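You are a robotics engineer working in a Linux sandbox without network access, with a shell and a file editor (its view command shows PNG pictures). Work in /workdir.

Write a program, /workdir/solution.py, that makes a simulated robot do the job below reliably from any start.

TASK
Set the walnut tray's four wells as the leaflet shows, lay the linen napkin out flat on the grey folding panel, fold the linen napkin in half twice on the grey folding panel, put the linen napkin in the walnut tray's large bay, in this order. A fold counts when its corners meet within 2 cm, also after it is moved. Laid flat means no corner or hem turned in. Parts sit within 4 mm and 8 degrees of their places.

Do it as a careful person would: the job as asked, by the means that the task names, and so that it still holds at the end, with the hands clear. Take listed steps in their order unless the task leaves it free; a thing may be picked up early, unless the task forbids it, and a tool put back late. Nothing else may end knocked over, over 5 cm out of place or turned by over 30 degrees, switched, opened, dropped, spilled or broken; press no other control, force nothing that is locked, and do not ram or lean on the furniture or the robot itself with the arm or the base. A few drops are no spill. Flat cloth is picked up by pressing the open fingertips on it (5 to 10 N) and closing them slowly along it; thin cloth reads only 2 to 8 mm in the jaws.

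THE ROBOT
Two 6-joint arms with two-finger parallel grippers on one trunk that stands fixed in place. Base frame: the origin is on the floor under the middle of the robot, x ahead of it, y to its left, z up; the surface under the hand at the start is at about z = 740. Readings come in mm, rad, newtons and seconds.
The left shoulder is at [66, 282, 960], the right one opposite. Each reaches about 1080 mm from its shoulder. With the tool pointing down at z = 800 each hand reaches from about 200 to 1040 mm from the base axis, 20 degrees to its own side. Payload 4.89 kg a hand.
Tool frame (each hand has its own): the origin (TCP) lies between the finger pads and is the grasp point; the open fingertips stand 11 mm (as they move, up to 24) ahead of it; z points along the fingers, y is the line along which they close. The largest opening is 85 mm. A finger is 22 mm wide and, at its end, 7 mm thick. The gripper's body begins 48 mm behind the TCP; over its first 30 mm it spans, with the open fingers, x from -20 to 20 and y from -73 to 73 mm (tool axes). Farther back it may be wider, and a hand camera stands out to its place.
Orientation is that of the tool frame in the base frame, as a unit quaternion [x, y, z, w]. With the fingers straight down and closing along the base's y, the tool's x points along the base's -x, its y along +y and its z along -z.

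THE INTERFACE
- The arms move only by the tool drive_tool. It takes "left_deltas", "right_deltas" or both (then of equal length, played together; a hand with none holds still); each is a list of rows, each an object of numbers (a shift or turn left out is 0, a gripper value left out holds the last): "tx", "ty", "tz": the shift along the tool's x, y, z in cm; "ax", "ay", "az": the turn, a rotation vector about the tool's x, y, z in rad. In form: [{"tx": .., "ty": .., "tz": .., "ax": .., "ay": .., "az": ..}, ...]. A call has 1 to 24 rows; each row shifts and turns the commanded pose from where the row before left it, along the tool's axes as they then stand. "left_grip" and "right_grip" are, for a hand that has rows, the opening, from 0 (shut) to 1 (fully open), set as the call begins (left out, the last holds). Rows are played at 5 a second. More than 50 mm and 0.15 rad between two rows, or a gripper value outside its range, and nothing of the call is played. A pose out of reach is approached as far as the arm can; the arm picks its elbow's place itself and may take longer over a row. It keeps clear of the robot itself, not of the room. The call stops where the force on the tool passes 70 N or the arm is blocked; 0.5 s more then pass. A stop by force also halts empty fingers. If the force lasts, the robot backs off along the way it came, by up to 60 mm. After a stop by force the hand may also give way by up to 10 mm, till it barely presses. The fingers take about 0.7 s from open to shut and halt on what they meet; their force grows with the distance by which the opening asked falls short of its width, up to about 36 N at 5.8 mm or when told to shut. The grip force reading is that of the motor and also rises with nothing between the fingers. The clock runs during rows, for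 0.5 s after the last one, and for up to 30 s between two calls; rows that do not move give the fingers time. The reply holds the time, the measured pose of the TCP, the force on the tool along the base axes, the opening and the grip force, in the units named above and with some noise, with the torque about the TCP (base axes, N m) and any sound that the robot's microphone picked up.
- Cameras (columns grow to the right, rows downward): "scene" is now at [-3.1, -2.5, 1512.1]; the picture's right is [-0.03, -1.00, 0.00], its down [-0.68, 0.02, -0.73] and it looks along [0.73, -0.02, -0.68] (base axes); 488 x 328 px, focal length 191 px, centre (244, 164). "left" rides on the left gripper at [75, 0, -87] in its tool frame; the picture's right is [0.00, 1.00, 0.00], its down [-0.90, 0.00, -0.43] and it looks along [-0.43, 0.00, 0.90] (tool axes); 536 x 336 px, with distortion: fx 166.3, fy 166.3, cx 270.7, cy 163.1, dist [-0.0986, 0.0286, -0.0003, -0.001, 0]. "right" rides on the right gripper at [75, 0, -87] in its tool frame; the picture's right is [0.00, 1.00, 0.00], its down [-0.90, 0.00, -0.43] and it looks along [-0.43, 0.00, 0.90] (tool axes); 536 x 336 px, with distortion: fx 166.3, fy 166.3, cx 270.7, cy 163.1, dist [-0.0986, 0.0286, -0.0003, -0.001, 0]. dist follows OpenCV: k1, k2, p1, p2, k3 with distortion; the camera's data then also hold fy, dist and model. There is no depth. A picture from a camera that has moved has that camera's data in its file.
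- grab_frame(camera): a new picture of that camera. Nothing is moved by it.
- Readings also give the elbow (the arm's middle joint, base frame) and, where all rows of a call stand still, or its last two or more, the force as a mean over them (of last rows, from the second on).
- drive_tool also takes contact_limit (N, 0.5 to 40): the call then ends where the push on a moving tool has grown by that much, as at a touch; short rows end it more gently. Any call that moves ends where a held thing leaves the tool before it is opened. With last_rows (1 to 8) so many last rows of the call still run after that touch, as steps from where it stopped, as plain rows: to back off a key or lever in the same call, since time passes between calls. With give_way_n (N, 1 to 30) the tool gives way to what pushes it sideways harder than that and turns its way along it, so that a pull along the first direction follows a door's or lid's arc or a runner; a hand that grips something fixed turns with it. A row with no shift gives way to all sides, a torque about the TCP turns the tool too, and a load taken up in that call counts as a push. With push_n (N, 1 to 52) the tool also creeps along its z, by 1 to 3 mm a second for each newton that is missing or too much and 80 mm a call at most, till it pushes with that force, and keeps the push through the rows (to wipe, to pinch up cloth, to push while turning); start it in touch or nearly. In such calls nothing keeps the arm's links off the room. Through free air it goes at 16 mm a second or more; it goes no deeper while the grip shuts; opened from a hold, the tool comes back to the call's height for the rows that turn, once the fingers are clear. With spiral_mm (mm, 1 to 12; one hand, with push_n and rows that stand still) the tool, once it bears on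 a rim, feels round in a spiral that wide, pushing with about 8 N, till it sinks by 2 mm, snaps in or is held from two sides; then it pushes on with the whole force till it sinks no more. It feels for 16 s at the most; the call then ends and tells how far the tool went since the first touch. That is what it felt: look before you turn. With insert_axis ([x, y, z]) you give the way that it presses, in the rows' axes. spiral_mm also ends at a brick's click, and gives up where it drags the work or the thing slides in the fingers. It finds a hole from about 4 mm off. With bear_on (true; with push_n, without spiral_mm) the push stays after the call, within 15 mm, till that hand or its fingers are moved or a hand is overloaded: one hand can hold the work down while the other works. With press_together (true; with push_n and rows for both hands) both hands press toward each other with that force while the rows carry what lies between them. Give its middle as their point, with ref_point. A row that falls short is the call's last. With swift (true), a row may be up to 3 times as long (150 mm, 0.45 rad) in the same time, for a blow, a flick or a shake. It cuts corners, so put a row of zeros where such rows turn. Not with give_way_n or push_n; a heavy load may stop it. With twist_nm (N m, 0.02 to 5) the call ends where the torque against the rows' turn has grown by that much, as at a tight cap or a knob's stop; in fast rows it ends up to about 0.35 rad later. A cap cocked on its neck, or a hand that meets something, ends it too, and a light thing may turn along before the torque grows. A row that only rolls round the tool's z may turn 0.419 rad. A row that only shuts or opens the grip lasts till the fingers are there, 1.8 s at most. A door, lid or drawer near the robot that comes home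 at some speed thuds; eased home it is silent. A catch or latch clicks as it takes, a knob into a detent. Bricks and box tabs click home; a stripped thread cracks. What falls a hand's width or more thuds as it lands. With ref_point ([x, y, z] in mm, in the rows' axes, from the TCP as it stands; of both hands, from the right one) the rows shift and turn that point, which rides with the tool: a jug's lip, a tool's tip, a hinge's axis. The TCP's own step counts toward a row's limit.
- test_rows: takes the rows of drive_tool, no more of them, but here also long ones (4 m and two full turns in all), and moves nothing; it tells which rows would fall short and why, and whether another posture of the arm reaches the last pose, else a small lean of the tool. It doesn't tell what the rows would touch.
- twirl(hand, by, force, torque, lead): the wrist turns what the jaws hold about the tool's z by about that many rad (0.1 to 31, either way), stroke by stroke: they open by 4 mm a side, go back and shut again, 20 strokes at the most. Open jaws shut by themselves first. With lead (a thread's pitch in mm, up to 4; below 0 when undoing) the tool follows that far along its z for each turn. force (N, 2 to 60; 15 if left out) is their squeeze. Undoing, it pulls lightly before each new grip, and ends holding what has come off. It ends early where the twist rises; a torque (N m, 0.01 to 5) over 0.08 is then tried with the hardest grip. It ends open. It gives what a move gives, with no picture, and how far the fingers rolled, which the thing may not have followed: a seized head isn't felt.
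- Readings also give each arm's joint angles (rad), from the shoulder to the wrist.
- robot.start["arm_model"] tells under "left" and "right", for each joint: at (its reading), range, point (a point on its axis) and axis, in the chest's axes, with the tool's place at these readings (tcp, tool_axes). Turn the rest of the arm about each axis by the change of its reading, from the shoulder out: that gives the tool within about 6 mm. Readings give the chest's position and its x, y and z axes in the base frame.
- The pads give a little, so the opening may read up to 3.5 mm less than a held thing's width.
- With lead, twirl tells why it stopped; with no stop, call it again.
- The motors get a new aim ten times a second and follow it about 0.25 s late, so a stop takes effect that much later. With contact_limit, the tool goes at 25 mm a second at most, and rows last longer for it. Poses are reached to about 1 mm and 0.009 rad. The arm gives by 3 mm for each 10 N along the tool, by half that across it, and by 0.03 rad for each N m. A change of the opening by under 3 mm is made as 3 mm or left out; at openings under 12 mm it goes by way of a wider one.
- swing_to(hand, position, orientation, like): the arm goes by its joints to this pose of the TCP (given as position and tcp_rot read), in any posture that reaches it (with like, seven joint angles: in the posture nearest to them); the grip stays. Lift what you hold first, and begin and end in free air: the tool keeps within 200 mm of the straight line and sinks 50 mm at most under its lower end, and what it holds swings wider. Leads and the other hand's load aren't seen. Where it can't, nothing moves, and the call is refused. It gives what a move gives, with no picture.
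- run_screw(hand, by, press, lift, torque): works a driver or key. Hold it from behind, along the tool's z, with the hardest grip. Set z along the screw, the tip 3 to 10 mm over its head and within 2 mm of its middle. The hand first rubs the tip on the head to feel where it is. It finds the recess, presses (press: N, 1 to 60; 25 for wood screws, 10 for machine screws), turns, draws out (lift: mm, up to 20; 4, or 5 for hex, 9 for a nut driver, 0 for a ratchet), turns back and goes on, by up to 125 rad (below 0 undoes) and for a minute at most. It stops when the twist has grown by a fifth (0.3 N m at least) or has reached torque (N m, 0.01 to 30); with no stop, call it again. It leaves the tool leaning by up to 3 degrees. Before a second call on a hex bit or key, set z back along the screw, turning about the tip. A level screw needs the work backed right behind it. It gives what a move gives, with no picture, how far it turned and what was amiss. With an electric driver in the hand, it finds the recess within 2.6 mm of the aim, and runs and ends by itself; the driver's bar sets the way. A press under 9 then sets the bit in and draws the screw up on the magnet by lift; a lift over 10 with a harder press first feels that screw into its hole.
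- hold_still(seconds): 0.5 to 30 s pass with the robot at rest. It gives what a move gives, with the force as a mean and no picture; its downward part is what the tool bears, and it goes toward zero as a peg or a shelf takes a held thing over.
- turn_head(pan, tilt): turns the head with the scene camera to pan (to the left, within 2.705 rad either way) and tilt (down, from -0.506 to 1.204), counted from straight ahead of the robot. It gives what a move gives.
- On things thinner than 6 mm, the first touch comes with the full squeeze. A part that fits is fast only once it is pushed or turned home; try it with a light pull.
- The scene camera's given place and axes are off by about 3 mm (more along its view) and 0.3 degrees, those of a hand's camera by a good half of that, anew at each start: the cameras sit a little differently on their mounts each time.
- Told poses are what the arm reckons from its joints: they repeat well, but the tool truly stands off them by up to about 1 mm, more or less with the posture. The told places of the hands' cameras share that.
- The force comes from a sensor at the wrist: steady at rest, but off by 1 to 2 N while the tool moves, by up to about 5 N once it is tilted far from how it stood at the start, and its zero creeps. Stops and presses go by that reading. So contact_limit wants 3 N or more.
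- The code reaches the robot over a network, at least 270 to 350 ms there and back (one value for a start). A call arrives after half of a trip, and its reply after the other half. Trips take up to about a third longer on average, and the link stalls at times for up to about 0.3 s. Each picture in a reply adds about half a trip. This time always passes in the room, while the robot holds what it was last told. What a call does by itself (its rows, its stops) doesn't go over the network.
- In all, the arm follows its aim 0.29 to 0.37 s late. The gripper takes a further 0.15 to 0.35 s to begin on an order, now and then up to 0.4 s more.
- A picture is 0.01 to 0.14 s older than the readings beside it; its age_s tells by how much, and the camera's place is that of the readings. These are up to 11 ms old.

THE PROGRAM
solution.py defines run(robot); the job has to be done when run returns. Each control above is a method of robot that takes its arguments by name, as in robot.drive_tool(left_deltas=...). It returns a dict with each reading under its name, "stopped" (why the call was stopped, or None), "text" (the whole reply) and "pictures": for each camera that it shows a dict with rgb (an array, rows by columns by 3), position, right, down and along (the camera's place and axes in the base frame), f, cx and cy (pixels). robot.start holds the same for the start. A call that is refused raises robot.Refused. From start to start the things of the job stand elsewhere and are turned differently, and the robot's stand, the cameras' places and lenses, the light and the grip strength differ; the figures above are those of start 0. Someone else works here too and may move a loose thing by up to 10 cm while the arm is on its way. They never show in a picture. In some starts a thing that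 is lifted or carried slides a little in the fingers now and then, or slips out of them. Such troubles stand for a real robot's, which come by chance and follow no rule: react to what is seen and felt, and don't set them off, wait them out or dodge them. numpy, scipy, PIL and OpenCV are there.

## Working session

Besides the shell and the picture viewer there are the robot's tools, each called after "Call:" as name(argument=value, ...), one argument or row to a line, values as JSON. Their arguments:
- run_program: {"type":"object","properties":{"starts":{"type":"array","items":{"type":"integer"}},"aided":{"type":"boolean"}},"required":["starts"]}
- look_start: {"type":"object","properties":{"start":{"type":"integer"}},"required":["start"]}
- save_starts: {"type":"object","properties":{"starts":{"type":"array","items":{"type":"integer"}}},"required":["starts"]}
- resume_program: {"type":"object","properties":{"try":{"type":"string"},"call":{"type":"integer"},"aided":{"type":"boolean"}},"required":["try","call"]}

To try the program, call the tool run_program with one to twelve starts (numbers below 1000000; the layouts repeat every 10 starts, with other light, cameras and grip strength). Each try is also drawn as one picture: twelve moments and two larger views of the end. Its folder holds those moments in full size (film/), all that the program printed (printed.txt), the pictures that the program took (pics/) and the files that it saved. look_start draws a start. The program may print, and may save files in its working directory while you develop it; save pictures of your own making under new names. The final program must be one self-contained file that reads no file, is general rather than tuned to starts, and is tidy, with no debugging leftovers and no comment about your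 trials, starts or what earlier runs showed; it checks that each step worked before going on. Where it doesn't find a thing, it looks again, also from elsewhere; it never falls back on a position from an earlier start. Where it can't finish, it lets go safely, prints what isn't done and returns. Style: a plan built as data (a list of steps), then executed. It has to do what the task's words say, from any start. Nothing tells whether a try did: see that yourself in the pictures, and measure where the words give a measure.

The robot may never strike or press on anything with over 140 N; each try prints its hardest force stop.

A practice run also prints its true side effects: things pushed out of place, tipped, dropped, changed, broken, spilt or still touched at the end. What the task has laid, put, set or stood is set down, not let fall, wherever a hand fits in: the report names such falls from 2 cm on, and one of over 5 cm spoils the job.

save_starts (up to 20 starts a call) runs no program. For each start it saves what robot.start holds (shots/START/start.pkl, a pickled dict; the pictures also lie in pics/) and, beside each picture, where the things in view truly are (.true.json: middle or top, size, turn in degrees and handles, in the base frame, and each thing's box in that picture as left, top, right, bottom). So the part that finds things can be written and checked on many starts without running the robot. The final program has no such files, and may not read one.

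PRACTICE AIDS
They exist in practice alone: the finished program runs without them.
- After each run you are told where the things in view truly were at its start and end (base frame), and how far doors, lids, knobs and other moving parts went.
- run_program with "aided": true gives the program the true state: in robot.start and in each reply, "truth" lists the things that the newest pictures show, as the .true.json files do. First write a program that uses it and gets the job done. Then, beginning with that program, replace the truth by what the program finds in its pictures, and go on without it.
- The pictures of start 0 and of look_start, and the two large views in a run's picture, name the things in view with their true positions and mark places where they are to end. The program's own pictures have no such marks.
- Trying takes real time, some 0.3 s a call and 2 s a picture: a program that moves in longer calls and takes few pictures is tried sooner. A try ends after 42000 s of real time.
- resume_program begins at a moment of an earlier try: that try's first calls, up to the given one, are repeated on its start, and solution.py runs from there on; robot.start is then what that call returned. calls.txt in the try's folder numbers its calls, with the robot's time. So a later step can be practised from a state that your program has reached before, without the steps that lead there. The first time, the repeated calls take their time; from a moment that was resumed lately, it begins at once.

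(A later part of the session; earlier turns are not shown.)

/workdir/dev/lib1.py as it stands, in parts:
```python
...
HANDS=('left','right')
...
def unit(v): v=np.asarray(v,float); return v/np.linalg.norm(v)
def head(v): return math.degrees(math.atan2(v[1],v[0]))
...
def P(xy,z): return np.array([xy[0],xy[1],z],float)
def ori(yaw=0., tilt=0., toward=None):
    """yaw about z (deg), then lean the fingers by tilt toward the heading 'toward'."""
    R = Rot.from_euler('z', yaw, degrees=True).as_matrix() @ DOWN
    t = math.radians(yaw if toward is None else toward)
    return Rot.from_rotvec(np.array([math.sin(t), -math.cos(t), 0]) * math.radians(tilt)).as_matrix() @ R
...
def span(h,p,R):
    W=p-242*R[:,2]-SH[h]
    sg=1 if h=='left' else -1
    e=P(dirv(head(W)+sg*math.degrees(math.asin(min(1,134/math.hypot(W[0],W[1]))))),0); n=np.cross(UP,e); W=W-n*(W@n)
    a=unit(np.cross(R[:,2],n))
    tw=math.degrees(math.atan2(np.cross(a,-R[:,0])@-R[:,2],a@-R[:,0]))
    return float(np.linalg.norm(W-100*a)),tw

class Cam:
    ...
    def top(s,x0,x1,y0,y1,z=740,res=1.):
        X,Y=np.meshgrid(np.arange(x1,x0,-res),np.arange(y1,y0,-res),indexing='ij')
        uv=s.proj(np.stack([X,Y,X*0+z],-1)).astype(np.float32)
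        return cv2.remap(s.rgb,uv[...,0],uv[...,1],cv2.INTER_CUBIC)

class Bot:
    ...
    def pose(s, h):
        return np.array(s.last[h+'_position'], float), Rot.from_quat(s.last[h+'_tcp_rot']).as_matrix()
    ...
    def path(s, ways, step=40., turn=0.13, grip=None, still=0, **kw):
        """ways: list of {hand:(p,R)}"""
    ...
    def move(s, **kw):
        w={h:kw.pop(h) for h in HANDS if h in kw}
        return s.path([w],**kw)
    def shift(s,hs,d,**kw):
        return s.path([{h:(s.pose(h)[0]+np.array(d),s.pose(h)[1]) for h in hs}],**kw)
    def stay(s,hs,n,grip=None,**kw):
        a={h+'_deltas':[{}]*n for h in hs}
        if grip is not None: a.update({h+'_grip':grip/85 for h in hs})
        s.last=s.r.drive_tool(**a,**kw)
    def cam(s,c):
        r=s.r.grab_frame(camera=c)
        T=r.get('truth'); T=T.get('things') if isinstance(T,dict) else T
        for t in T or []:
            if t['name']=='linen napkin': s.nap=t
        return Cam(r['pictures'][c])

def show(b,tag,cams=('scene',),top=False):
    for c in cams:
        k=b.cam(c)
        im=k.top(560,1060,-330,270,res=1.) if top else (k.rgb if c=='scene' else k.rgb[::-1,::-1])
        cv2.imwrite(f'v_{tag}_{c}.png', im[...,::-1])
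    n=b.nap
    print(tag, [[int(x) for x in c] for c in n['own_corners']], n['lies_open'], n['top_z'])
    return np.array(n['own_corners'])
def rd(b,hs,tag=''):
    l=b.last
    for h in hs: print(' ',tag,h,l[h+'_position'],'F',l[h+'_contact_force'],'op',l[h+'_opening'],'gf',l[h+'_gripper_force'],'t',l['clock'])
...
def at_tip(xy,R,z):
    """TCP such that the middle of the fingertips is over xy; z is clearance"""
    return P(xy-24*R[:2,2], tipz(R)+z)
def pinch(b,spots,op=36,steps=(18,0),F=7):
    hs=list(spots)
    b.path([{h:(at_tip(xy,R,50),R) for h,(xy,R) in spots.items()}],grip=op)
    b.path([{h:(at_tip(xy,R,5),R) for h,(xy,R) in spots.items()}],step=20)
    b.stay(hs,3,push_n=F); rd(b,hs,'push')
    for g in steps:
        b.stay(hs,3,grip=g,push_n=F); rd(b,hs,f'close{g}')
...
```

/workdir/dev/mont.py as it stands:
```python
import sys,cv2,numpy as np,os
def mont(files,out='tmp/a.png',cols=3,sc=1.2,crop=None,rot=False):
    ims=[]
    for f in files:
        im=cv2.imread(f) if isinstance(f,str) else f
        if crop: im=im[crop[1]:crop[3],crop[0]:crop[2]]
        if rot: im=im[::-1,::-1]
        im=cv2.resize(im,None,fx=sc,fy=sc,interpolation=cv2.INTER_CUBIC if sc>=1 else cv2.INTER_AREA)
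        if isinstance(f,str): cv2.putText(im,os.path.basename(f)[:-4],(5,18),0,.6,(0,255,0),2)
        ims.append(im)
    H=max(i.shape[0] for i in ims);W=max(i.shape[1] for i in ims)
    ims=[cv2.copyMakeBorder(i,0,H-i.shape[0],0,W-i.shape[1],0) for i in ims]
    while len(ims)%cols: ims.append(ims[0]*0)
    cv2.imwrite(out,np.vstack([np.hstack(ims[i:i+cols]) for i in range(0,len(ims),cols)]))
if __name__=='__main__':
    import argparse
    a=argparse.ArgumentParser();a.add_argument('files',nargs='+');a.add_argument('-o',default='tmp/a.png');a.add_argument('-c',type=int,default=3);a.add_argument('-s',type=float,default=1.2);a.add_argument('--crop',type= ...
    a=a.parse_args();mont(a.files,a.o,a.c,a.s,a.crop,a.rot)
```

View /workdir/tmp/a.png

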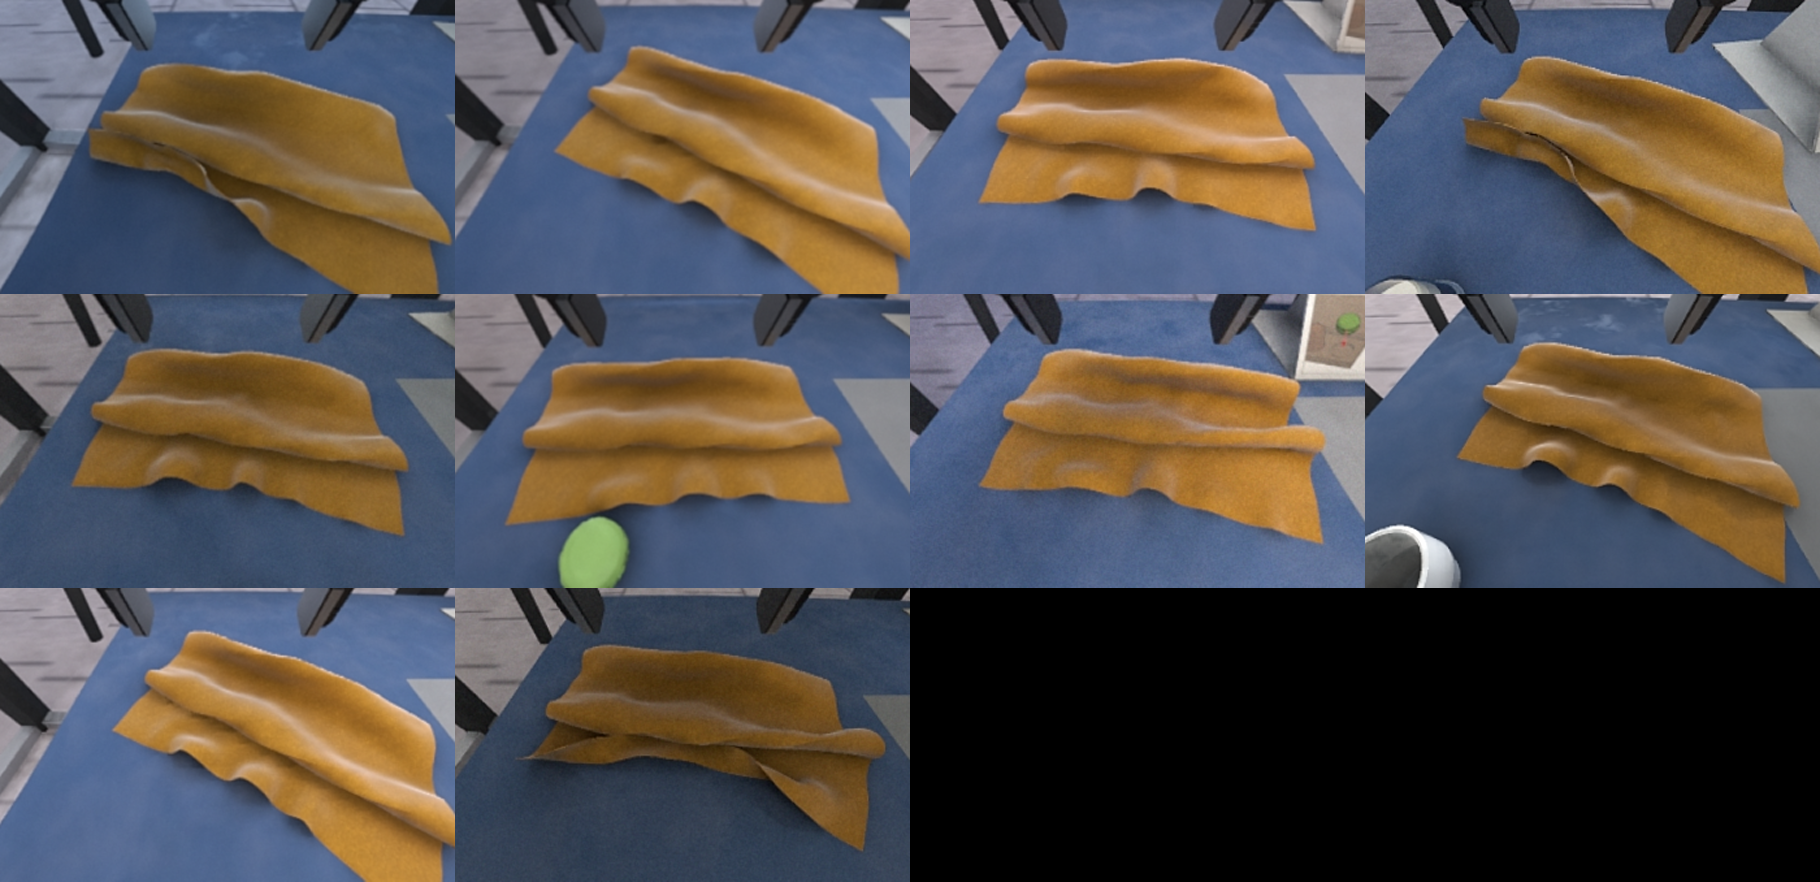

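View /workdir/tmp/b.png

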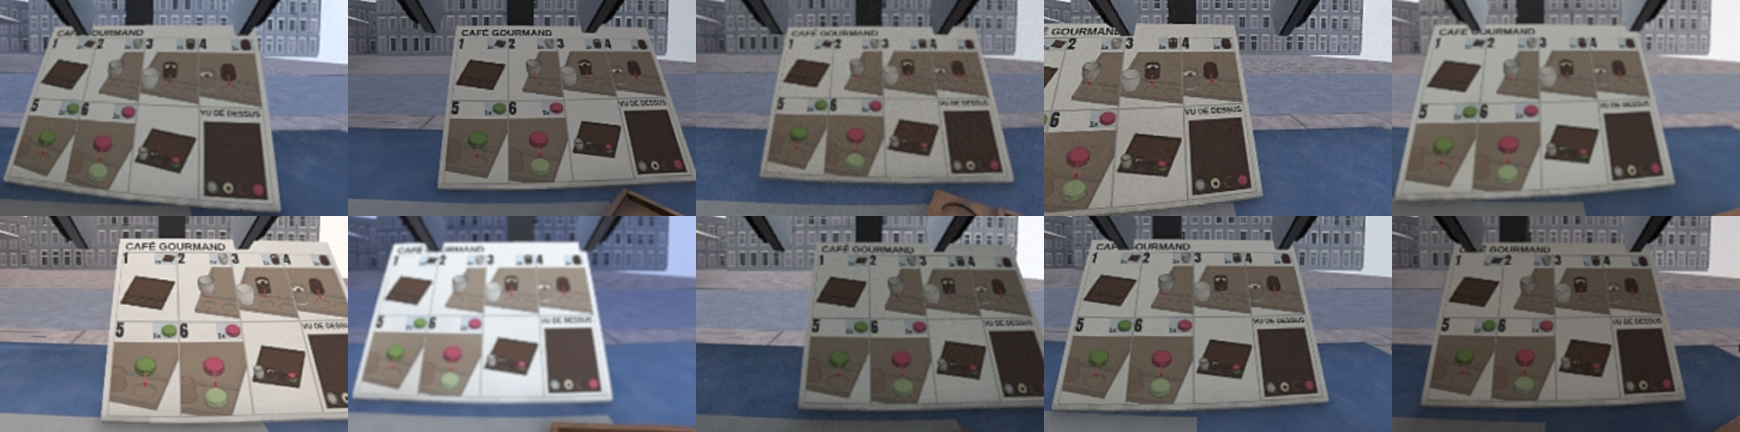

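```bash
cd /workdir
cat >> dev/lib1.py <<'E'
def thing(b,name):
    T=b.r.start['truth']; T=T.get('things') if isinstance(T,dict) else T
    return [t for t in T if t['name']==name][0]
def layout(b):
    return {92:0,-48:1,147:2,-165:3,103:4,164:5,-95:6,-41:7,109:8,113:9}[int(round(thing(b,'walnut tray')['yaw']))]
def reachtilt(h,xy,yaw,toward,z=0,lim=795,t0=0):
    for t in range(t0,60,2):
        R=ori(yaw,t,toward)
        if span(h,at_tip(xy,R,z),R)[0]<lim: break
    return R
E
cat > dev/e9.py <<'E'
def run(robot):
    b=Bot(robot); L=layout(b); py=thing(b,'grey folding panel')['top'][1]
    op={0:26,3:34,4:26,5:34,6:26,8:26}[L]; fast=L in(0,5,6)
    print('layout',L,'op',op,'fast',fast)
    C=show(b,'00'); A=C[1][:2]; u=unit(C[2][:2]-A); v=np.array([u[1],-u[0]]); d=op/2-3
    if L not in (5,6):
        R=ori(head(v)-90); p=A+14*u+d*v
        b.move(right=((700,-400,950),ori(0)), left=(P(A,880),R))
        pinch(b,{'left':(p,R)},op=op,steps=(0,))
        b.shift(['left'],(0,0,15),step=12)
        q=np.array([880,20]); R=reachtilt('left',q,-90,-90)
        b.path([{'left':(at_tip(q,R,12),R)},{'left':(at_tip(q,R,4),R)}],step=25)
        b.stay(['left'],1,grip=op+6)
        b.shift(['left'],(0,0,50),step=25)
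    b.move(left=((850,250,950),ori(0,10)),right=((700,-300,950),ori(40)),grip=85)
    C=show(b,'01',('left',)); A=C[1][:2]; B=C[2][:2]; u=unit(B-A); v=np.array([u[1],-u[0]]); yaw=head(v)
    pl,pr=B-14*u+d*v,A+14*u+d*v
    RL=reachtilt('left',pl,yaw-90,yaw-90); RR=reachtilt('right',pr,yaw+90,yaw+90)
    b.move(left=(at_tip(pl,RL,100),RL),right=(at_tip(pr,RR,100),RR))
    pinch(b,{'left':(pl,RL),'right':(pr,RR)},op=op,steps=(0,))
    show(b,'02',HANDS)
    b.shift(HANDS,(0,0,25),step=12)
    y=py+210-165
    def two(x,y,z,tilt,w=276):
        RL=ori(-90,tilt,0); RR=ori(90,tilt,0)
        return {'left':(P([x,y+w/2],740+z)-24*RL[:,2],RL),'right':(P([x,y-w/2],740+z)-24*RR[:,2],RR)}
    m=(pl+pr)/2
    b.path([two(830,m[1]-40,150,20,270),two(830,(m[1]+y)/2,325,35),two(990,y,325,52)],step=25,still=6); rd(b,HANDS)
    show(b,'03',('scene','left'))
    if fast: b.path([two(900,y,280,42),two(800,y,200,28)],step=49,turn=.15); b.path([two(720,y,60,10),two(680,y,20,0),two(645,y,10,0)],step=20)
    else: b.path([two(990,y,305,52),two(880,y,265,40),two(780,y,170,25),two(710,y,60,10),two(680,y,20,0),two(645,y,10,0)],step=20)
    show(b,'04',HANDS)
    b.stay(HANDS,1,grip=op+10)
    show(b,'05',HANDS)
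    b.path([{h:(P(b.pose(h)[0],850),b.pose(h)[1]) for h in HANDS}],step=25)
    b.move(left=((650,330,950),ori(0)),right=((830,y,980),ori(0,10)),grip=85)
    k=b.cam('right'); cv2.imwrite('v_06_top.png',k.top(590,990,y-200,y+200,res=1)[...,::-1])
    n=b.nap; C=np.array(n['own_corners'])
    print('END', C.astype(int).tolist(), n['lies_open'], n['top_z'], 'd',[round(np.linalg.norm(C[i]-C[j])) for i,j in((0,1),(1,2),(2,3),(3,0),(0,2),(1,3))])
E
cat dev/lib1.py dev/e9.py > solution.py
```

```text
(no output)
```

Call:
run_program(
  starts=[0,3,4,5,6,8],
  aided=true,
)

```text
start 0: the program ran to its end; ended at 61 s after 34 calls; force stops 0; side effects: none; picture: runs/011_start0/film.png
truly, at the start (base frame, mm): walnut tray middle [814.0, -429.0, 748.0], turned 92.0 degrees; espresso tumbler middle [742.0, 311.0, 773.0], turned -92.0 degrees; mousse glass middle [641.0, 291.0, 771.0], turned -137.0 degrees; fluted cake middle [738.0, 148.0, 765.0], turned -48.0 degrees; pistachio macaron middle [805.0, 165.0, 756.0], turned -179.0 degrees; raspberry macaron middle [764.0, 431.0, 751.0], turned -95.0 degrees; linen napkin middle [1008.0, 349.0, 749.0], its own corners [[986.0, 214.0, 741.0], [872.0, 244.0, 742.0], [1000.0, 499.0, 777.0], [1082.0, 463.0, 741.0]], 45% lying open; grey folding panel top [830.0, -100.0, 740.0], turned 0.0 degrees; walnut tray's large bay top [776.0, -431.0, 747.0], turned 92.0 degrees; slate platter middle [730.0, 215.0, 742.0], turned -90.0 degrees
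truly, at the end (base frame, mm): walnut tray middle [814.0, -429.0, 748.0], turned 92.0 degrees; espresso tumbler middle [755.0, 317.0, 773.0], turned -96.0 degrees; mousse glass middle [653.0, 304.0, 771.0], turned -141.0 degrees; fluted cake middle [741.0, 154.0, 765.0], turned -51.0 degrees; pistachio macaron middle [809.0, 168.0, 756.0], turned 179.0 degrees; raspberry macaron middle [764.0, 431.0, 751.0], turned -95.0 degrees; linen napkin middle [780.0, -65.0, 743.0], its own corners [[932.0, -224.0, 744.0], [633.0, -208.0, 744.0], [629.0, 92.0, 741.0], [933.0, 79.0, 741.0]], 91% lying open; grey folding panel top [830.0, -100.0, 740.0], turned 0.0 degrees; walnut tray's large bay top [776.0, -431.0, 747.0], turned 92.0 degrees; slate platter middle [736.0, 221.0, 742.0], turned -93.0 degrees; leaflet middle [1143.0, -233.0, 873.0], turned -97.0 degrees
layout 0 op 26 fast True
00 [[986, 214, 741], [872, 244, 742], [1000, 499, 777], [1082, 463, 741]] 0.45 779.0
  push left [887.9, 251.5, 764.7] F [-0.5, 0.4, 5.8] op 26.5 gf 0.1 t 9.6
  close0 left [888.1, 251.6, 765.1] F [0.8, -0.8, 6.7] op 2.0 gf 35.5 t 11.7
01 [[982, 113, 741], [871, 7, 741], [826, 314, 741], [1002, 375, 741]] 0.66 766.0
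  push left [838.1, 301.9, 768.3] F [-1.5, 0.6, 7.9] op 26.9 gf 1.8 t 33.1
  push right [880.7, 16.5, 766.2] F [0.3, -2.1, 5.1] op 26.5 gf 0.7 t 33.1
  close0 left [838.6, 301.4, 768.7] F [1.2, 0.3, 7.4] op 1.7 gf 35.8 t 35.2
  close0 right [880.6, 16.9, 766.8] F [0.4, -0.8, 7.3] op 1.7 gf 35.5 t 35.2
02 [[982, 113, 741], [882, 9, 742], [837, 314, 741], [1002, 375, 741]] 0.66 766.0
   left [969.8, 82.4, 1080.1] F [0.3, 0.0, -2.6] op 1.7 gf 35.6 t 45.2
   right [971.0, -193.4, 1080.0] F [1.3, 0.5, 0.4] op 1.7 gf 35.9 t 45.2
03 [[979, -220, 778], [988, -210, 1067], [994, 95, 1061], [997, 82, 780]] 0.11 1074.0
04 [[932, -224, 744], [644, -208, 754], [644, 95, 745], [933, 79, 741]] 0.89 767.0
05 [[932, -224, 744], [633, -208, 744], [629, 92, 741], [933, 79, 741]] 0.91 767.0
END [[932, -224, 744], [633, -208, 744], [629, 92, 741], [933, 79, 741]] 0.91 767.0 d [299, 300, 304, 303, 438, 415]

start 3: the program ran to its end; ended at 61 s after 34 calls; force stops 0; side effects: none; picture: runs/011_start3/film.png
truly, at the start (base frame, mm): walnut tray middle [772.0, -373.0, 748.0], turned -165.0 degrees; espresso tumbler middle [630.0, 159.0, 773.0], turned -65.0 degrees; mousse glass middle [868.0, 385.0, 766.0], turned -80.0 degrees; fluted cake middle [795.0, 299.0, 765.0], turned -19.0 degrees; pistachio macaron middle [800.0, 197.0, 756.0], turned 2.0 degrees; raspberry macaron middle [770.0, 423.0, 751.0], turned -126.0 degrees; linen napkin middle [999.0, 253.0, 750.0], its own corners [[973.0, 112.0, 741.0], [855.0, 163.0, 742.0], [1002.0, 404.0, 778.0], [1095.0, 357.0, 741.0]], 44% lying open; grey folding panel top [830.0, -100.0, 740.0], turned 0.0 degrees; walnut tray's large bay top [782.0, -410.0, 747.0], turned -165.0 degrees; slate platter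 middle [715.0, 230.0, 742.0], turned -90.0 degrees
truly, at the end (base frame, mm): walnut tray middle [772.0, -373.0, 748.0], turned -165.0 degrees; espresso tumbler middle [630.0, 159.0, 773.0], turned -65.0 degrees; mousse glass middle [868.0, 385.0, 766.0], turned -80.0 degrees; fluted cake middle [795.0, 299.0, 765.0], turned -19.0 degrees; pistachio macaron middle [800.0, 197.0, 756.0], turned 2.0 degrees; raspberry macaron middle [770.0, 423.0, 751.0], turned -126.0 degrees; linen napkin middle [777.0, -62.0, 742.0], its own corners [[922.0, -223.0, 750.0], [632.0, -211.0, 744.0], [630.0, 99.0, 741.0], [933.0, 81.0, 741.0]], 94% lying open; grey folding panel top [830.0, -100.0, 740.0], turned 0.0 degrees; walnut tray's large bay top [782.0, -410.0, 747.0], turned -165.0 degrees; slate platter middle [715.0, 230.0, 742.0], turned -90.0 degrees; leaflet middle [1109.0, -131.0, 873.0], turned -81.0 degrees
layout 3 op 34 fast False
00 [[973, 112, 741], [855, 163, 742], [1002, 404, 778], [1095, 357, 741]] 0.44 782.0
  push left [874.3, 167.4, 763.1] F [-0.4, 0.0, 4.7] op 33.6 gf 0.6 t 9.2
  close0 left [874.2, 167.4, 764.0] F [1.0, 0.1, 7.2] op 2.1 gf 30.3 t 11.4
01 [[983, 62, 741], [868, 7, 745], [850, 317, 741], [1050, 337, 741]] 0.59 768.0
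  push left [865.8, 304.0, 763.0] F [-0.6, 0.3, 4.7] op 33.6 gf 0.2 t 31.0
  push right [881.7, 16.7, 766.6] F [0.7, -0.6, 1.1] op 33.9 gf 0.5 t 31.0
  close0 left [866.2, 303.8, 764.0] F [1.0, -0.6, 6.2] op 2.1 gf 30.0 t 33.3
  close0 right [881.6, 17.0, 767.6] F [-0.4, -0.5, 5.8] op 3.8 gf 29.8 t 33.3
02 [[983, 62, 741], [881, 10, 743], [865, 318, 741], [1048, 337, 741]] 0.58 768.0
   left [970.8, 83.9, 1079.8] F [-0.8, -0.9, -2.1] op 2.1 gf 30.0 t 43.4
   right [970.4, -194.9, 1079.3] F [-0.7, 0.1, -1.3] op 1.8 gf 29.9 t 43.4
03 [[979, -214, 784], [986, -208, 1067], [991, 98, 1065], [993, 89, 784]] 0.1 1074.0
04 [[922, -223, 750], [644, -205, 755], [645, 99, 750], [933, 81, 741]] 0.93 763.0
05 [[922, -223, 750], [632, -211, 744], [630, 99, 741], [933, 81, 741]] 0.94 756.0
END [[922, -223, 750], [632, -211, 744], [630, 99, 741], [933, 81, 741]] 0.94 756.0 d [290, 310, 304, 304, 435, 419]

start 4: the program ran to its end; ended at 63 s after 34 calls; force stops 0; side effects: none; picture: runs/011_start4/film.png
truly, at the start (base frame, mm): walnut tray middle [831.0, -428.0, 748.0], turned 103.0 degrees; espresso tumbler middle [789.0, 310.0, 773.0], turned 23.0 degrees; mousse glass middle [645.0, 137.0, 771.0], turned 39.0 degrees; fluted cake middle [797.0, 220.0, 765.0], turned 148.0 degrees; pistachio macaron middle [643.0, 223.0, 756.0], turned 111.0 degrees; raspberry macaron middle [724.0, 409.0, 751.0], turned 125.0 degrees; linen napkin middle [983.0, 324.0, 749.0], its own corners [[999.0, 182.0, 741.0], [868.0, 201.0, 742.0], [905.0, 474.0, 741.0], [1053.0, 450.0, 741.0]], 48% lying open; grey folding panel top [830.0, -100.0, 740.0], turned 0.0 degrees; walnut tray's large bay top [794.0, -437.0, 747.0], turned 103.0 degrees; slate platter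 middle [716.0, 220.0, 742.0], turned -95.0 degrees
truly, at the end (base frame, mm): walnut tray middle [831.0, -428.0, 748.0], turned 103.0 degrees; espresso tumbler middle [789.0, 310.0, 773.0], turned 23.0 degrees; mousse glass middle [645.0, 137.0, 771.0], turned 39.0 degrees; fluted cake middle [797.0, 220.0, 765.0], turned 148.0 degrees; pistachio macaron middle [643.0, 223.0, 756.0], turned 111.0 degrees; raspberry macaron middle [724.0, 409.0, 751.0], turned 125.0 degrees; linen napkin middle [979.0, 327.0, 747.0], its own corners [[997.0, 182.0, 741.0], [867.0, 197.0, 741.0], [902.0, 476.0, 741.0], [1053.0, 450.0, 742.0]], 49% lying open; grey folding panel top [830.0, -100.0, 740.0], turned 0.0 degrees; walnut tray's large bay top [794.0, -437.0, 747.0], turned 103.0 degrees; slate platter middle [716.0, 220.0, 742.0], turned -95.0 degrees; leaflet middle [1145.0, -243.0, 873.0], turned -85.0 degrees
layout 4 op 26 fast False
00 [[999, 182, 741], [868, 201, 742], [905, 474, 741], [1053, 450, 741]] 0.48 782.0
  push left [879.5, 213.6, 764.8] F [-0.1, 0.2, 6.5] op 26.4 gf 0.6 t 9.1
  close0 left [879.4, 213.7, 764.9] F [-1.0, 0.9, 7.6] op 0.0 gf 26.5 t 11.2
STOP stopped in row 2 (left hand): the held thing left the tool; the commanded pose is now the measured one
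01 [[999, 182, 741], [866, 198, 741], [905, 474, 741], [1053, 450, 741]] 0.48 782.0
  push left [913.5, 458.0, 764.6] F [-0.8, 0.3, 7.3] op 26.0 gf 0.3 t 31.5
  push right [875.6, 192.2, 767.5] F [-2.4, -3.1, 1.9] op 26.4 gf 0.0 t 31.5
  close0 left [913.5, 458.2, 765.1] F [0.6, 0.4, 6.6] op 0.0 gf 29.3 t 33.6
  close0 right [875.9, 193.7, 767.2] F [0.2, -2.0, 3.5] op 0.0 gf 27.7 t 33.6
02 [[997, 182, 741], [867, 197, 741], [911, 474, 740], [1053, 450, 742]] 0.48 779.0
   left [972.6, 82.5, 1080.8] F [1.5, 0.7, -1.4] op 0.0 gf 29.7 t 45.4
   right [970.8, -192.7, 1080.7] F [-2.5, 1.1, -0.9] op 0.0 gf 27.1 t 45.4
03 [[997, 182, 741], [867, 197, 741], [902, 476, 741], [1053, 450, 742]] 0.49 779.0
04 [[997, 182, 741], [867, 197, 741], [902, 476, 741], [1053, 450, 742]] 0.49 779.0
05 [[997, 182, 741], [867, 197, 741], [902, 476, 741], [1053, 450, 742]] 0.49 779.0
END [[997, 182, 741], [867, 197, 741], [902, 476, 741], [1053, 450, 742]] 0.49 779.0 d [131, 281, 153, 274, 309, 314]

start 5: the program ran to its end; ended at 44 s after 25 calls; force stops 0; side effects: none; picture: runs/011_start5/film.png
truly, at the start (base frame, mm): walnut tray middle [811.0, -616.0, 748.0], turned 164.0 degrees; espresso tumbler middle [720.0, 334.0, 768.0], turned 173.0 degrees; mousse glass middle [609.0, -87.0, 766.0], turned 150.0 degrees; fluted cake middle [707.0, 234.0, 764.0], turned -36.0 degrees; pistachio macaron middle [858.0, 271.0, 751.0], turned -173.0 degrees; raspberry macaron middle [648.0, 72.0, 756.0], turned 34.0 degrees; linen napkin middle [978.0, 216.0, 748.0], its own corners [[1019.0, 77.0, 741.0], [892.0, 69.0, 742.0], [875.0, 354.0, 741.0], [1034.0, 354.0, 741.0]], 49% lying open; grey folding panel top [830.0, -200.0, 740.0], turned 0.0 degrees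; walnut tray's large bay top [800.0, -653.0, 747.0], turned 164.0 degrees; slate platter middle [717.0, 121.0, 742.0], turned -89.0 degrees
truly, at the end (base frame, mm): walnut tray middle [811.0, -616.0, 748.0], turned 164.0 degrees; espresso tumbler middle [720.0, 334.0, 768.0], turned 173.0 degrees; mousse glass middle [609.0, -87.0, 766.0], turned 150.0 degrees; fluted cake middle [707.0, 234.0, 764.0], turned -36.0 degrees; pistachio macaron middle [858.0, 271.0, 751.0], turned -173.0 degrees; raspberry macaron middle [648.0, 72.0, 756.0], turned 34.0 degrees; linen napkin middle [837.0, -32.0, 746.0], its own corners [[1021.0, 19.0, 749.0], [833.0, -47.0, 741.0], [632.0, -13.0, 741.0], [860.0, -19.0, 744.0]], 52% lying open; grey folding panel top [830.0, -200.0, 740.0], turned 0.0 degrees; walnut tray's large bay top [800.0, -653.0, 747.0], turned 164.0 degrees; slate platter middle [717.0, 121.0, 742.0], turned -89.0 degrees; leaflet middle [1123.0, -398.0, 873.0], turned -91.0 degrees
layout 5 op 34 fast True
00 [[1019, 77, 741], [892, 69, 742], [875, 354, 741], [1034, 354, 741]] 0.49 781.0
01 [[1019, 77, 741], [892, 69, 742], [875, 354, 741], [1034, 354, 741]] 0.49 781.0
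  push left [890.7, 340.7, 764.0] F [-0.8, 0.6, 5.9] op 34.8 gf 0.7 t 12.2
  push right [906.4, 65.3, 766.8] F [0.1, -3.1, 2.2] op 34.4 gf 0.1 t 12.2
  close0 left [890.9, 340.7, 765.4] F [0.6, -0.4, 6.4] op 2.0 gf 34.7 t 14.5
  close0 right [906.4, 66.2, 766.7] F [0.2, -3.9, 3.9] op 0.0 gf 29.2 t 14.5
02 [[1019, 77, 741], [892, 69, 742], [890, 355, 740], [1034, 354, 741]] 0.49 779.0
   left [971.8, -18.2, 1079.5] F [-0.2, 1.0, -0.2] op 2.0 gf 34.5 t 26.2
   right [972.2, -292.0, 1081.2] F [1.3, -1.1, -0.4] op 0.0 gf 28.2 t 26.2
03 [[1025, 47, 750], [938, -24, 795], [992, -4, 1063], [942, -16, 800]] 0.11 1071.0
04 [[1021, 19, 749], [833, -47, 741], [644, -3, 749], [859, -19, 744]] 0.51 765.0
05 [[1021, 19, 749], [833, -47, 741], [632, -13, 741], [860, -19, 744]] 0.52 765.0
END [[1021, 19, 749], [833, -47, 741], [632, -13, 741], [860, -19, 744]] 0.52 765.0 d [199, 204, 228, 165, 390, 39]

start 6: the program ran to its end; ended at 42 s after 25 calls; force stops 0; side effects: none; picture: runs/011_start6/film.png
truly, at the start (base frame, mm): walnut tray middle [848.0, -434.0, 748.0], turned -95.0 degrees; espresso tumbler middle [689.0, 170.0, 773.0], turned -63.0 degrees; mousse glass middle [649.0, 73.0, 771.0], turned -56.0 degrees; fluted cake middle [645.0, 261.0, 760.0], turned 33.0 degrees; pistachio macaron middle [768.0, 23.0, 756.0], turned 18.0 degrees; raspberry macaron middle [715.0, 279.0, 751.0], turned 82.0 degrees; linen napkin middle [1011.0, 180.0, 751.0], its own corners [[1025.0, 38.0, 741.0], [896.0, 54.0, 742.0], [937.0, 335.0, 741.0], [1088.0, 306.0, 742.0]], 47% lying open; grey folding panel top [830.0, -200.0, 740.0], turned 0.0 degrees; walnut tray's large bay top [886.0, -438.0, 747.0], turned -95.0 degrees; slate platter middle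 [723.0, 110.0, 742.0], turned -89.0 degrees
truly, at the end (base frame, mm): walnut tray middle [848.0, -434.0, 748.0], turned -95.0 degrees; espresso tumbler middle [689.0, 170.0, 773.0], turned -63.0 degrees; mousse glass middle [649.0, 73.0, 771.0], turned -56.0 degrees; fluted cake middle [645.0, 261.0, 760.0], turned 33.0 degrees; pistachio macaron middle [768.0, 23.0, 756.0], turned 18.0 degrees; raspberry macaron middle [715.0, 279.0, 751.0], turned 82.0 degrees; linen napkin middle [839.0, -282.0, 751.0], its own corners [[893.0, -342.0, 748.0], [644.0, -305.0, 742.0], [865.0, -330.0, 753.0], [1011.0, -195.0, 741.0]], 58% lying open; grey folding panel top [830.0, -200.0, 740.0], turned 0.0 degrees; walnut tray's large bay top [886.0, -438.0, 747.0], turned -95.0 degrees; slate platter middle [723.0, 110.0, 742.0], turned -89.0 degrees; leaflet middle [1163.0, -220.0, 873.0], turned -90.0 degrees
layout 6 op 26 fast True
00 [[1025, 38, 741], [896, 54, 742], [937, 335, 741], [1088, 306, 742]] 0.47 787.0
01 [[1025, 38, 741], [896, 54, 742], [937, 335, 741], [1088, 306, 742]] 0.47 787.0
  push left [946.2, 319.7, 765.1] F [-0.6, -0.3, 7.3] op 25.9 gf 1.2 t 12.5
  push right [907.5, 58.2, 767.2] F [-1.5, -2.9, 3.7] op 25.6 gf 0.3 t 12.5
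  close0 left [946.1, 319.7, 765.5] F [1.3, -0.2, 7.1] op 0.0 gf 33.7 t 14.8
  close0 right [907.4, 58.5, 767.5] F [0.3, -2.1, 5.4] op 1.6 gf 41.9 t 14.8
02 [[1025, 38, 741], [907, 55, 740], [947, 332, 740], [1088, 306, 742]] 0.49 784.0
STOP stopped in row 3 (left hand): the held thing left the tool; the commanded pose is now the measured one
   left [971.1, -18.2, 1079.2] F [1.3, 0.2, -1.1] op 0.0 gf 33.3 t 25.6
   right [971.5, -292.9, 1079.3] F [1.7, -2.2, -4.1] op 1.6 gf 42.3 t 25.6
03 [[938, -324, 794], [988, -310, 1066], [1041, -330, 795], [1033, -182, 741]] 0.19 1069.0
04 [[893, -342, 748], [645, -310, 753], [865, -330, 752], [1011, -195, 741]] 0.58 774.0
05 [[893, -342, 748], [650, -303, 744], [865, -330, 753], [1011, -195, 741]] 0.57 773.0
END [[893, -342, 748], [644, -305, 742], [865, -330, 753], [1011, -195, 741]] 0.58 773.0 d [252, 223, 199, 189, 31, 383]

start 8: the program ran to its end; ended at 63 s after 34 calls; force stops 0; side effects: none; picture: runs/011_start8/film.png
truly, at the start (base frame, mm): walnut tray middle [816.0, -458.0, 748.0], turned 109.0 degrees; espresso tumbler middle [789.0, 337.0, 773.0], turned -90.0 degrees; mousse glass middle [599.0, 54.0, 766.0], turned 38.0 degrees; fluted cake middle [695.0, 462.0, 760.0], turned 17.0 degrees; pistachio macaron middle [692.0, 348.0, 756.0], turned -86.0 degrees; raspberry macaron middle [627.0, 279.0, 755.0], turned 132.0 degrees; linen napkin middle [982.0, 348.0, 749.0], its own corners [[939.0, 210.0, 741.0], [831.0, 276.0, 741.0], [968.0, 517.0, 741.0], [1094.0, 436.0, 741.0]], 48% lying open; grey folding panel top [830.0, -50.0, 740.0], turned 0.0 degrees; walnut tray's large bay top [780.0, -470.0, 747.0], turned 109.0 degrees; slate platter middle [730.0, 272.0,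 742.0], turned -90.0 degrees
truly, at the end (base frame, mm): walnut tray middle [816.0, -458.0, 748.0], turned 109.0 degrees; espresso tumbler middle [798.0, 339.0, 773.0], turned -90.0 degrees; mousse glass middle [599.0, 54.0, 766.0], turned 38.0 degrees; fluted cake middle [695.0, 462.0, 760.0], turned 17.0 degrees; pistachio macaron middle [703.0, 350.0, 756.0], turned -86.0 degrees; raspberry macaron middle [626.0, 279.0, 752.0], turned 132.0 degrees; linen napkin middle [761.0, -26.0, 741.0], its own corners [[895.0, -199.0, 750.0], [616.0, -149.0, 741.0], [629.0, 149.0, 741.0], [929.0, 104.0, 741.0]], 94% lying open; grey folding panel top [830.0, -50.0, 740.0], turned 0.0 degrees; walnut tray's large bay top [780.0, -470.0, 747.0], turned 109.0 degrees; slate platter middle [740.0, 274.0, 742.0], turned -90.0 degrees; leaflet middle [1147.0, -249.0, 873.0], turned -87.0 degrees
layout 8 op 26 fast False
00 [[939, 210, 741], [831, 276, 741], [968, 517, 741], [1094, 436, 741]] 0.48 784.0
  push left [846.7, 283.4, 764.9] F [2.4, -0.2, 3.6] op 25.7 gf 0.1 t 10.0
  close0 left [846.6, 283.6, 767.2] F [1.2, 1.0, 6.6] op 4.1 gf 35.4 t 12.2
01 [[1009, 78, 741], [878, 2, 741], [825, 303, 741], [990, 367, 741]] 0.62 765.0
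  push left [837.4, 290.6, 768.2] F [-1.4, 0.5, 8.0] op 25.9 gf 1.5 t 32.5
  push right [886.8, 9.9, 766.1] F [-1.3, -3.6, 5.4] op 26.9 gf 1.2 t 32.5
  close0 left [837.7, 290.5, 768.5] F [0.9, -0.5, 7.0] op 1.7 gf 35.8 t 35.2
  close0 right [885.8, 11.0, 766.5] F [-2.3, -0.7, 6.7] op 1.7 gf 30.3 t 35.2
02 [[1010, 78, 741], [886, 7, 741], [835, 304, 741], [990, 367, 741]] 0.62 765.0
   left [970.5, 133.1, 1079.1] F [-2.3, 0.1, 0.1] op 1.7 gf 36.2 t 45.1
   right [971.1, -144.8, 1078.4] F [0.6, 3.1, 0.6] op 1.7 gf 29.9 t 45.1
03 [[988, -181, 791], [987, -160, 1065], [993, 146, 1061], [1006, 121, 779]] 0.09 1072.0
04 [[896, -199, 751], [646, -156, 753], [645, 148, 747], [929, 104, 741]] 0.89 764.0
05 [[895, -199, 750], [629, -152, 755], [629, 149, 741], [929, 104, 741]] 0.93 768.0
END [[895, -199, 750], [616, -149, 741], [629, 149, 741], [929, 104, 741]] 0.94 754.0 d [284, 298, 303, 305, 438, 402]
```

```bash
cd /workdir; for d in runs/011_*; do echo $d; grep -E "layout|close0|^0[345]|END|STOP|!!|off|Error" $d/printed.txt | cut -c1-170; done; python3 dev/mont.py runs/011_*/v_06_top.png -c 3 -s 1
```

```text
runs/011_start0
layout 0 op 26 fast True
  close0 left [888.1, 251.6, 765.1] F [0.8, -0.8, 6.7] op 2.0 gf 35.5 t 11.7
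  close0 left [838.6, 301.4, 768.7] F [1.2, 0.3, 7.4] op 1.7 gf 35.8 t 35.2
  close0 right [880.6, 16.9, 766.8] F [0.4, -0.8, 7.3] op 1.7 gf 35.5 t 35.2
03 [[979, -220, 778], [988, -210, 1067], [994, 95, 1061], [997, 82, 780]] 0.11 1074.0
04 [[932, -224, 744], [644, -208, 754], [644, 95, 745], [933, 79, 741]] 0.89 767.0
05 [[932, -224, 744], [633, -208, 744], [629, 92, 741], [933, 79, 741]] 0.91 767.0
END [[932, -224, 744], [633, -208, 744], [629, 92, 741], [933, 79, 741]] 0.91 767.0 d [299, 300, 304, 303, 438, 415]
runs/011_start3
layout 3 op 34 fast False
  close0 left [874.2, 167.4, 764.0] F [1.0, 0.1, 7.2] op 2.1 gf 30.3 t 11.4
  close0 left [866.2, 303.8, 764.0] F [1.0, -0.6, 6.2] op 2.1 gf 30.0 t 33.3
  close0 right [881.6, 17.0, 767.6] F [-0.4, -0.5, 5.8] op 3.8 gf 29.8 t 33.3
03 [[979, -214, 784], [986, -208, 1067], [991, 98, 1065], [993, 89, 784]] 0.1 1074.0
04 [[922, -223, 750], [644, -205, 755], [645, 99, 750], [933, 81, 741]] 0.93 763.0
05 [[922, -223, 750], [632, -211, 744], [630, 99, 741], [933, 81, 741]] 0.94 756.0
END [[922, -223, 750], [632, -211, 744], [630, 99, 741], [933, 81, 741]] 0.94 756.0 d [290, 310, 304, 304, 435, 419]
runs/011_start4
layout 4 op 26 fast False
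  close0 left [879.4, 213.7, 764.9] F [-1.0, 0.9, 7.6] op 0.0 gf 26.5 t 11.2
STOP stopped in row 2 (left hand): the held thing left the tool; the commanded pose is now the measured one
  close0 left [913.5, 458.2, 765.1] F [0.6, 0.4, 6.6] op 0.0 gf 29.3 t 33.6
  close0 right [875.9, 193.7, 767.2] F [0.2, -2.0, 3.5] op 0.0 gf 27.7 t 33.6
03 [[997, 182, 741], [867, 197, 741], [902, 476, 741], [1053, 450, 742]] 0.49 779.0
04 [[997, 182, 741], [867, 197, 741], [902, 476, 741], [1053, 450, 742]] 0.49 779.0
05 [[997, 182, 741], [867, 197, 741], [902, 476, 741], [1053, 450, 742]] 0.49 779.0
END [[997, 182, 741], [867, 197, 741], [902, 476, 741], [1053, 450, 742]] 0.49 779.0 d [131, 281, 153, 274, 309, 314]
runs/011_start5
layout 5 op 34 fast True
  close0 left [890.9, 340.7, 765.4] F [0.6, -0.4, 6.4] op 2.0 gf 34.7 t 14.5
  close0 right [906.4, 66.2, 766.7] F [0.2, -3.9, 3.9] op 0.0 gf 29.2 t 14.5
03 [[1025, 47, 750], [938, -24, 795], [992, -4, 1063], [942, -16, 800]] 0.11 1071.0
04 [[1021, 19, 749], [833, -47, 741], [644, -3, 749], [859, -19, 744]] 0.51 765.0
05 [[1021, 19, 749], [833, -47, 741], [632, -13, 741], [860, -19, 744]] 0.52 765.0
END [[1021, 19, 749], [833, -47, 741], [632, -13, 741], [860, -19, 744]] 0.52 765.0 d [199, 204, 228, 165, 390, 39]
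runs/011_start6
layout 6 op 26 fast True
  close0 left [946.1, 319.7, 765.5] F [1.3, -0.2, 7.1] op 0.0 gf 33.7 t 14.8
  close0 right [907.4, 58.5, 767.5] F [0.3, -2.1, 5.4] op 1.6 gf 41.9 t 14.8
STOP stopped in row 3 (left hand): the held thing left the tool; the commanded pose is now the measured one
03 [[938, -324, 794], [988, -310, 1066], [1041, -330, 795], [1033, -182, 741]] 0.19 1069.0
04 [[893, -342, 748], [645, -310, 753], [865, -330, 752], [1011, -195, 741]] 0.58 774.0
05 [[893, -342, 748], [650, -303, 744], [865, -330, 753], [1011, -195, 741]] 0.57 773.0
END [[893, -342, 748], [644, -305, 742], [865, -330, 753], [1011, -195, 741]] 0.58 773.0 d [252, 223, 199, 189, 31, 383]
runs/011_start8
layout 8 op 26 fast False
  close0 left [846.6, 283.6, 767.2] F [1.2, 1.0, 6.6] op 4.1 gf 35.4 t 12.2
  close0 left [837.7, 290.5, 768.5] F [0.9, -0.5, 7.0] op 1.7 gf 35.8 t 35.2
  close0 right [885.8, 11.0, 766.5] F [-2.3, -0.7, 6.7] op 1.7 gf 30.3 t 35.2
03 [[988, -181, 791], [987, -160, 1065], [993, 146, 1061], [1006, 121, 779]] 0.09 1072.0
04 [[896, -199, 751], [646, -156, 753], [645, 148, 747], [929, 104, 741]] 0.89 764.0
05 [[895, -199, 750], [629, -152, 755], [629, 149, 741], [929, 104, 741]] 0.93 768.0
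END [[895, -199, 750], [616, -149, 741], [629, 149, 741], [929, 104, 741]] 0.94 754.0 d [284, 298, 303, 305, 438, 402]
```

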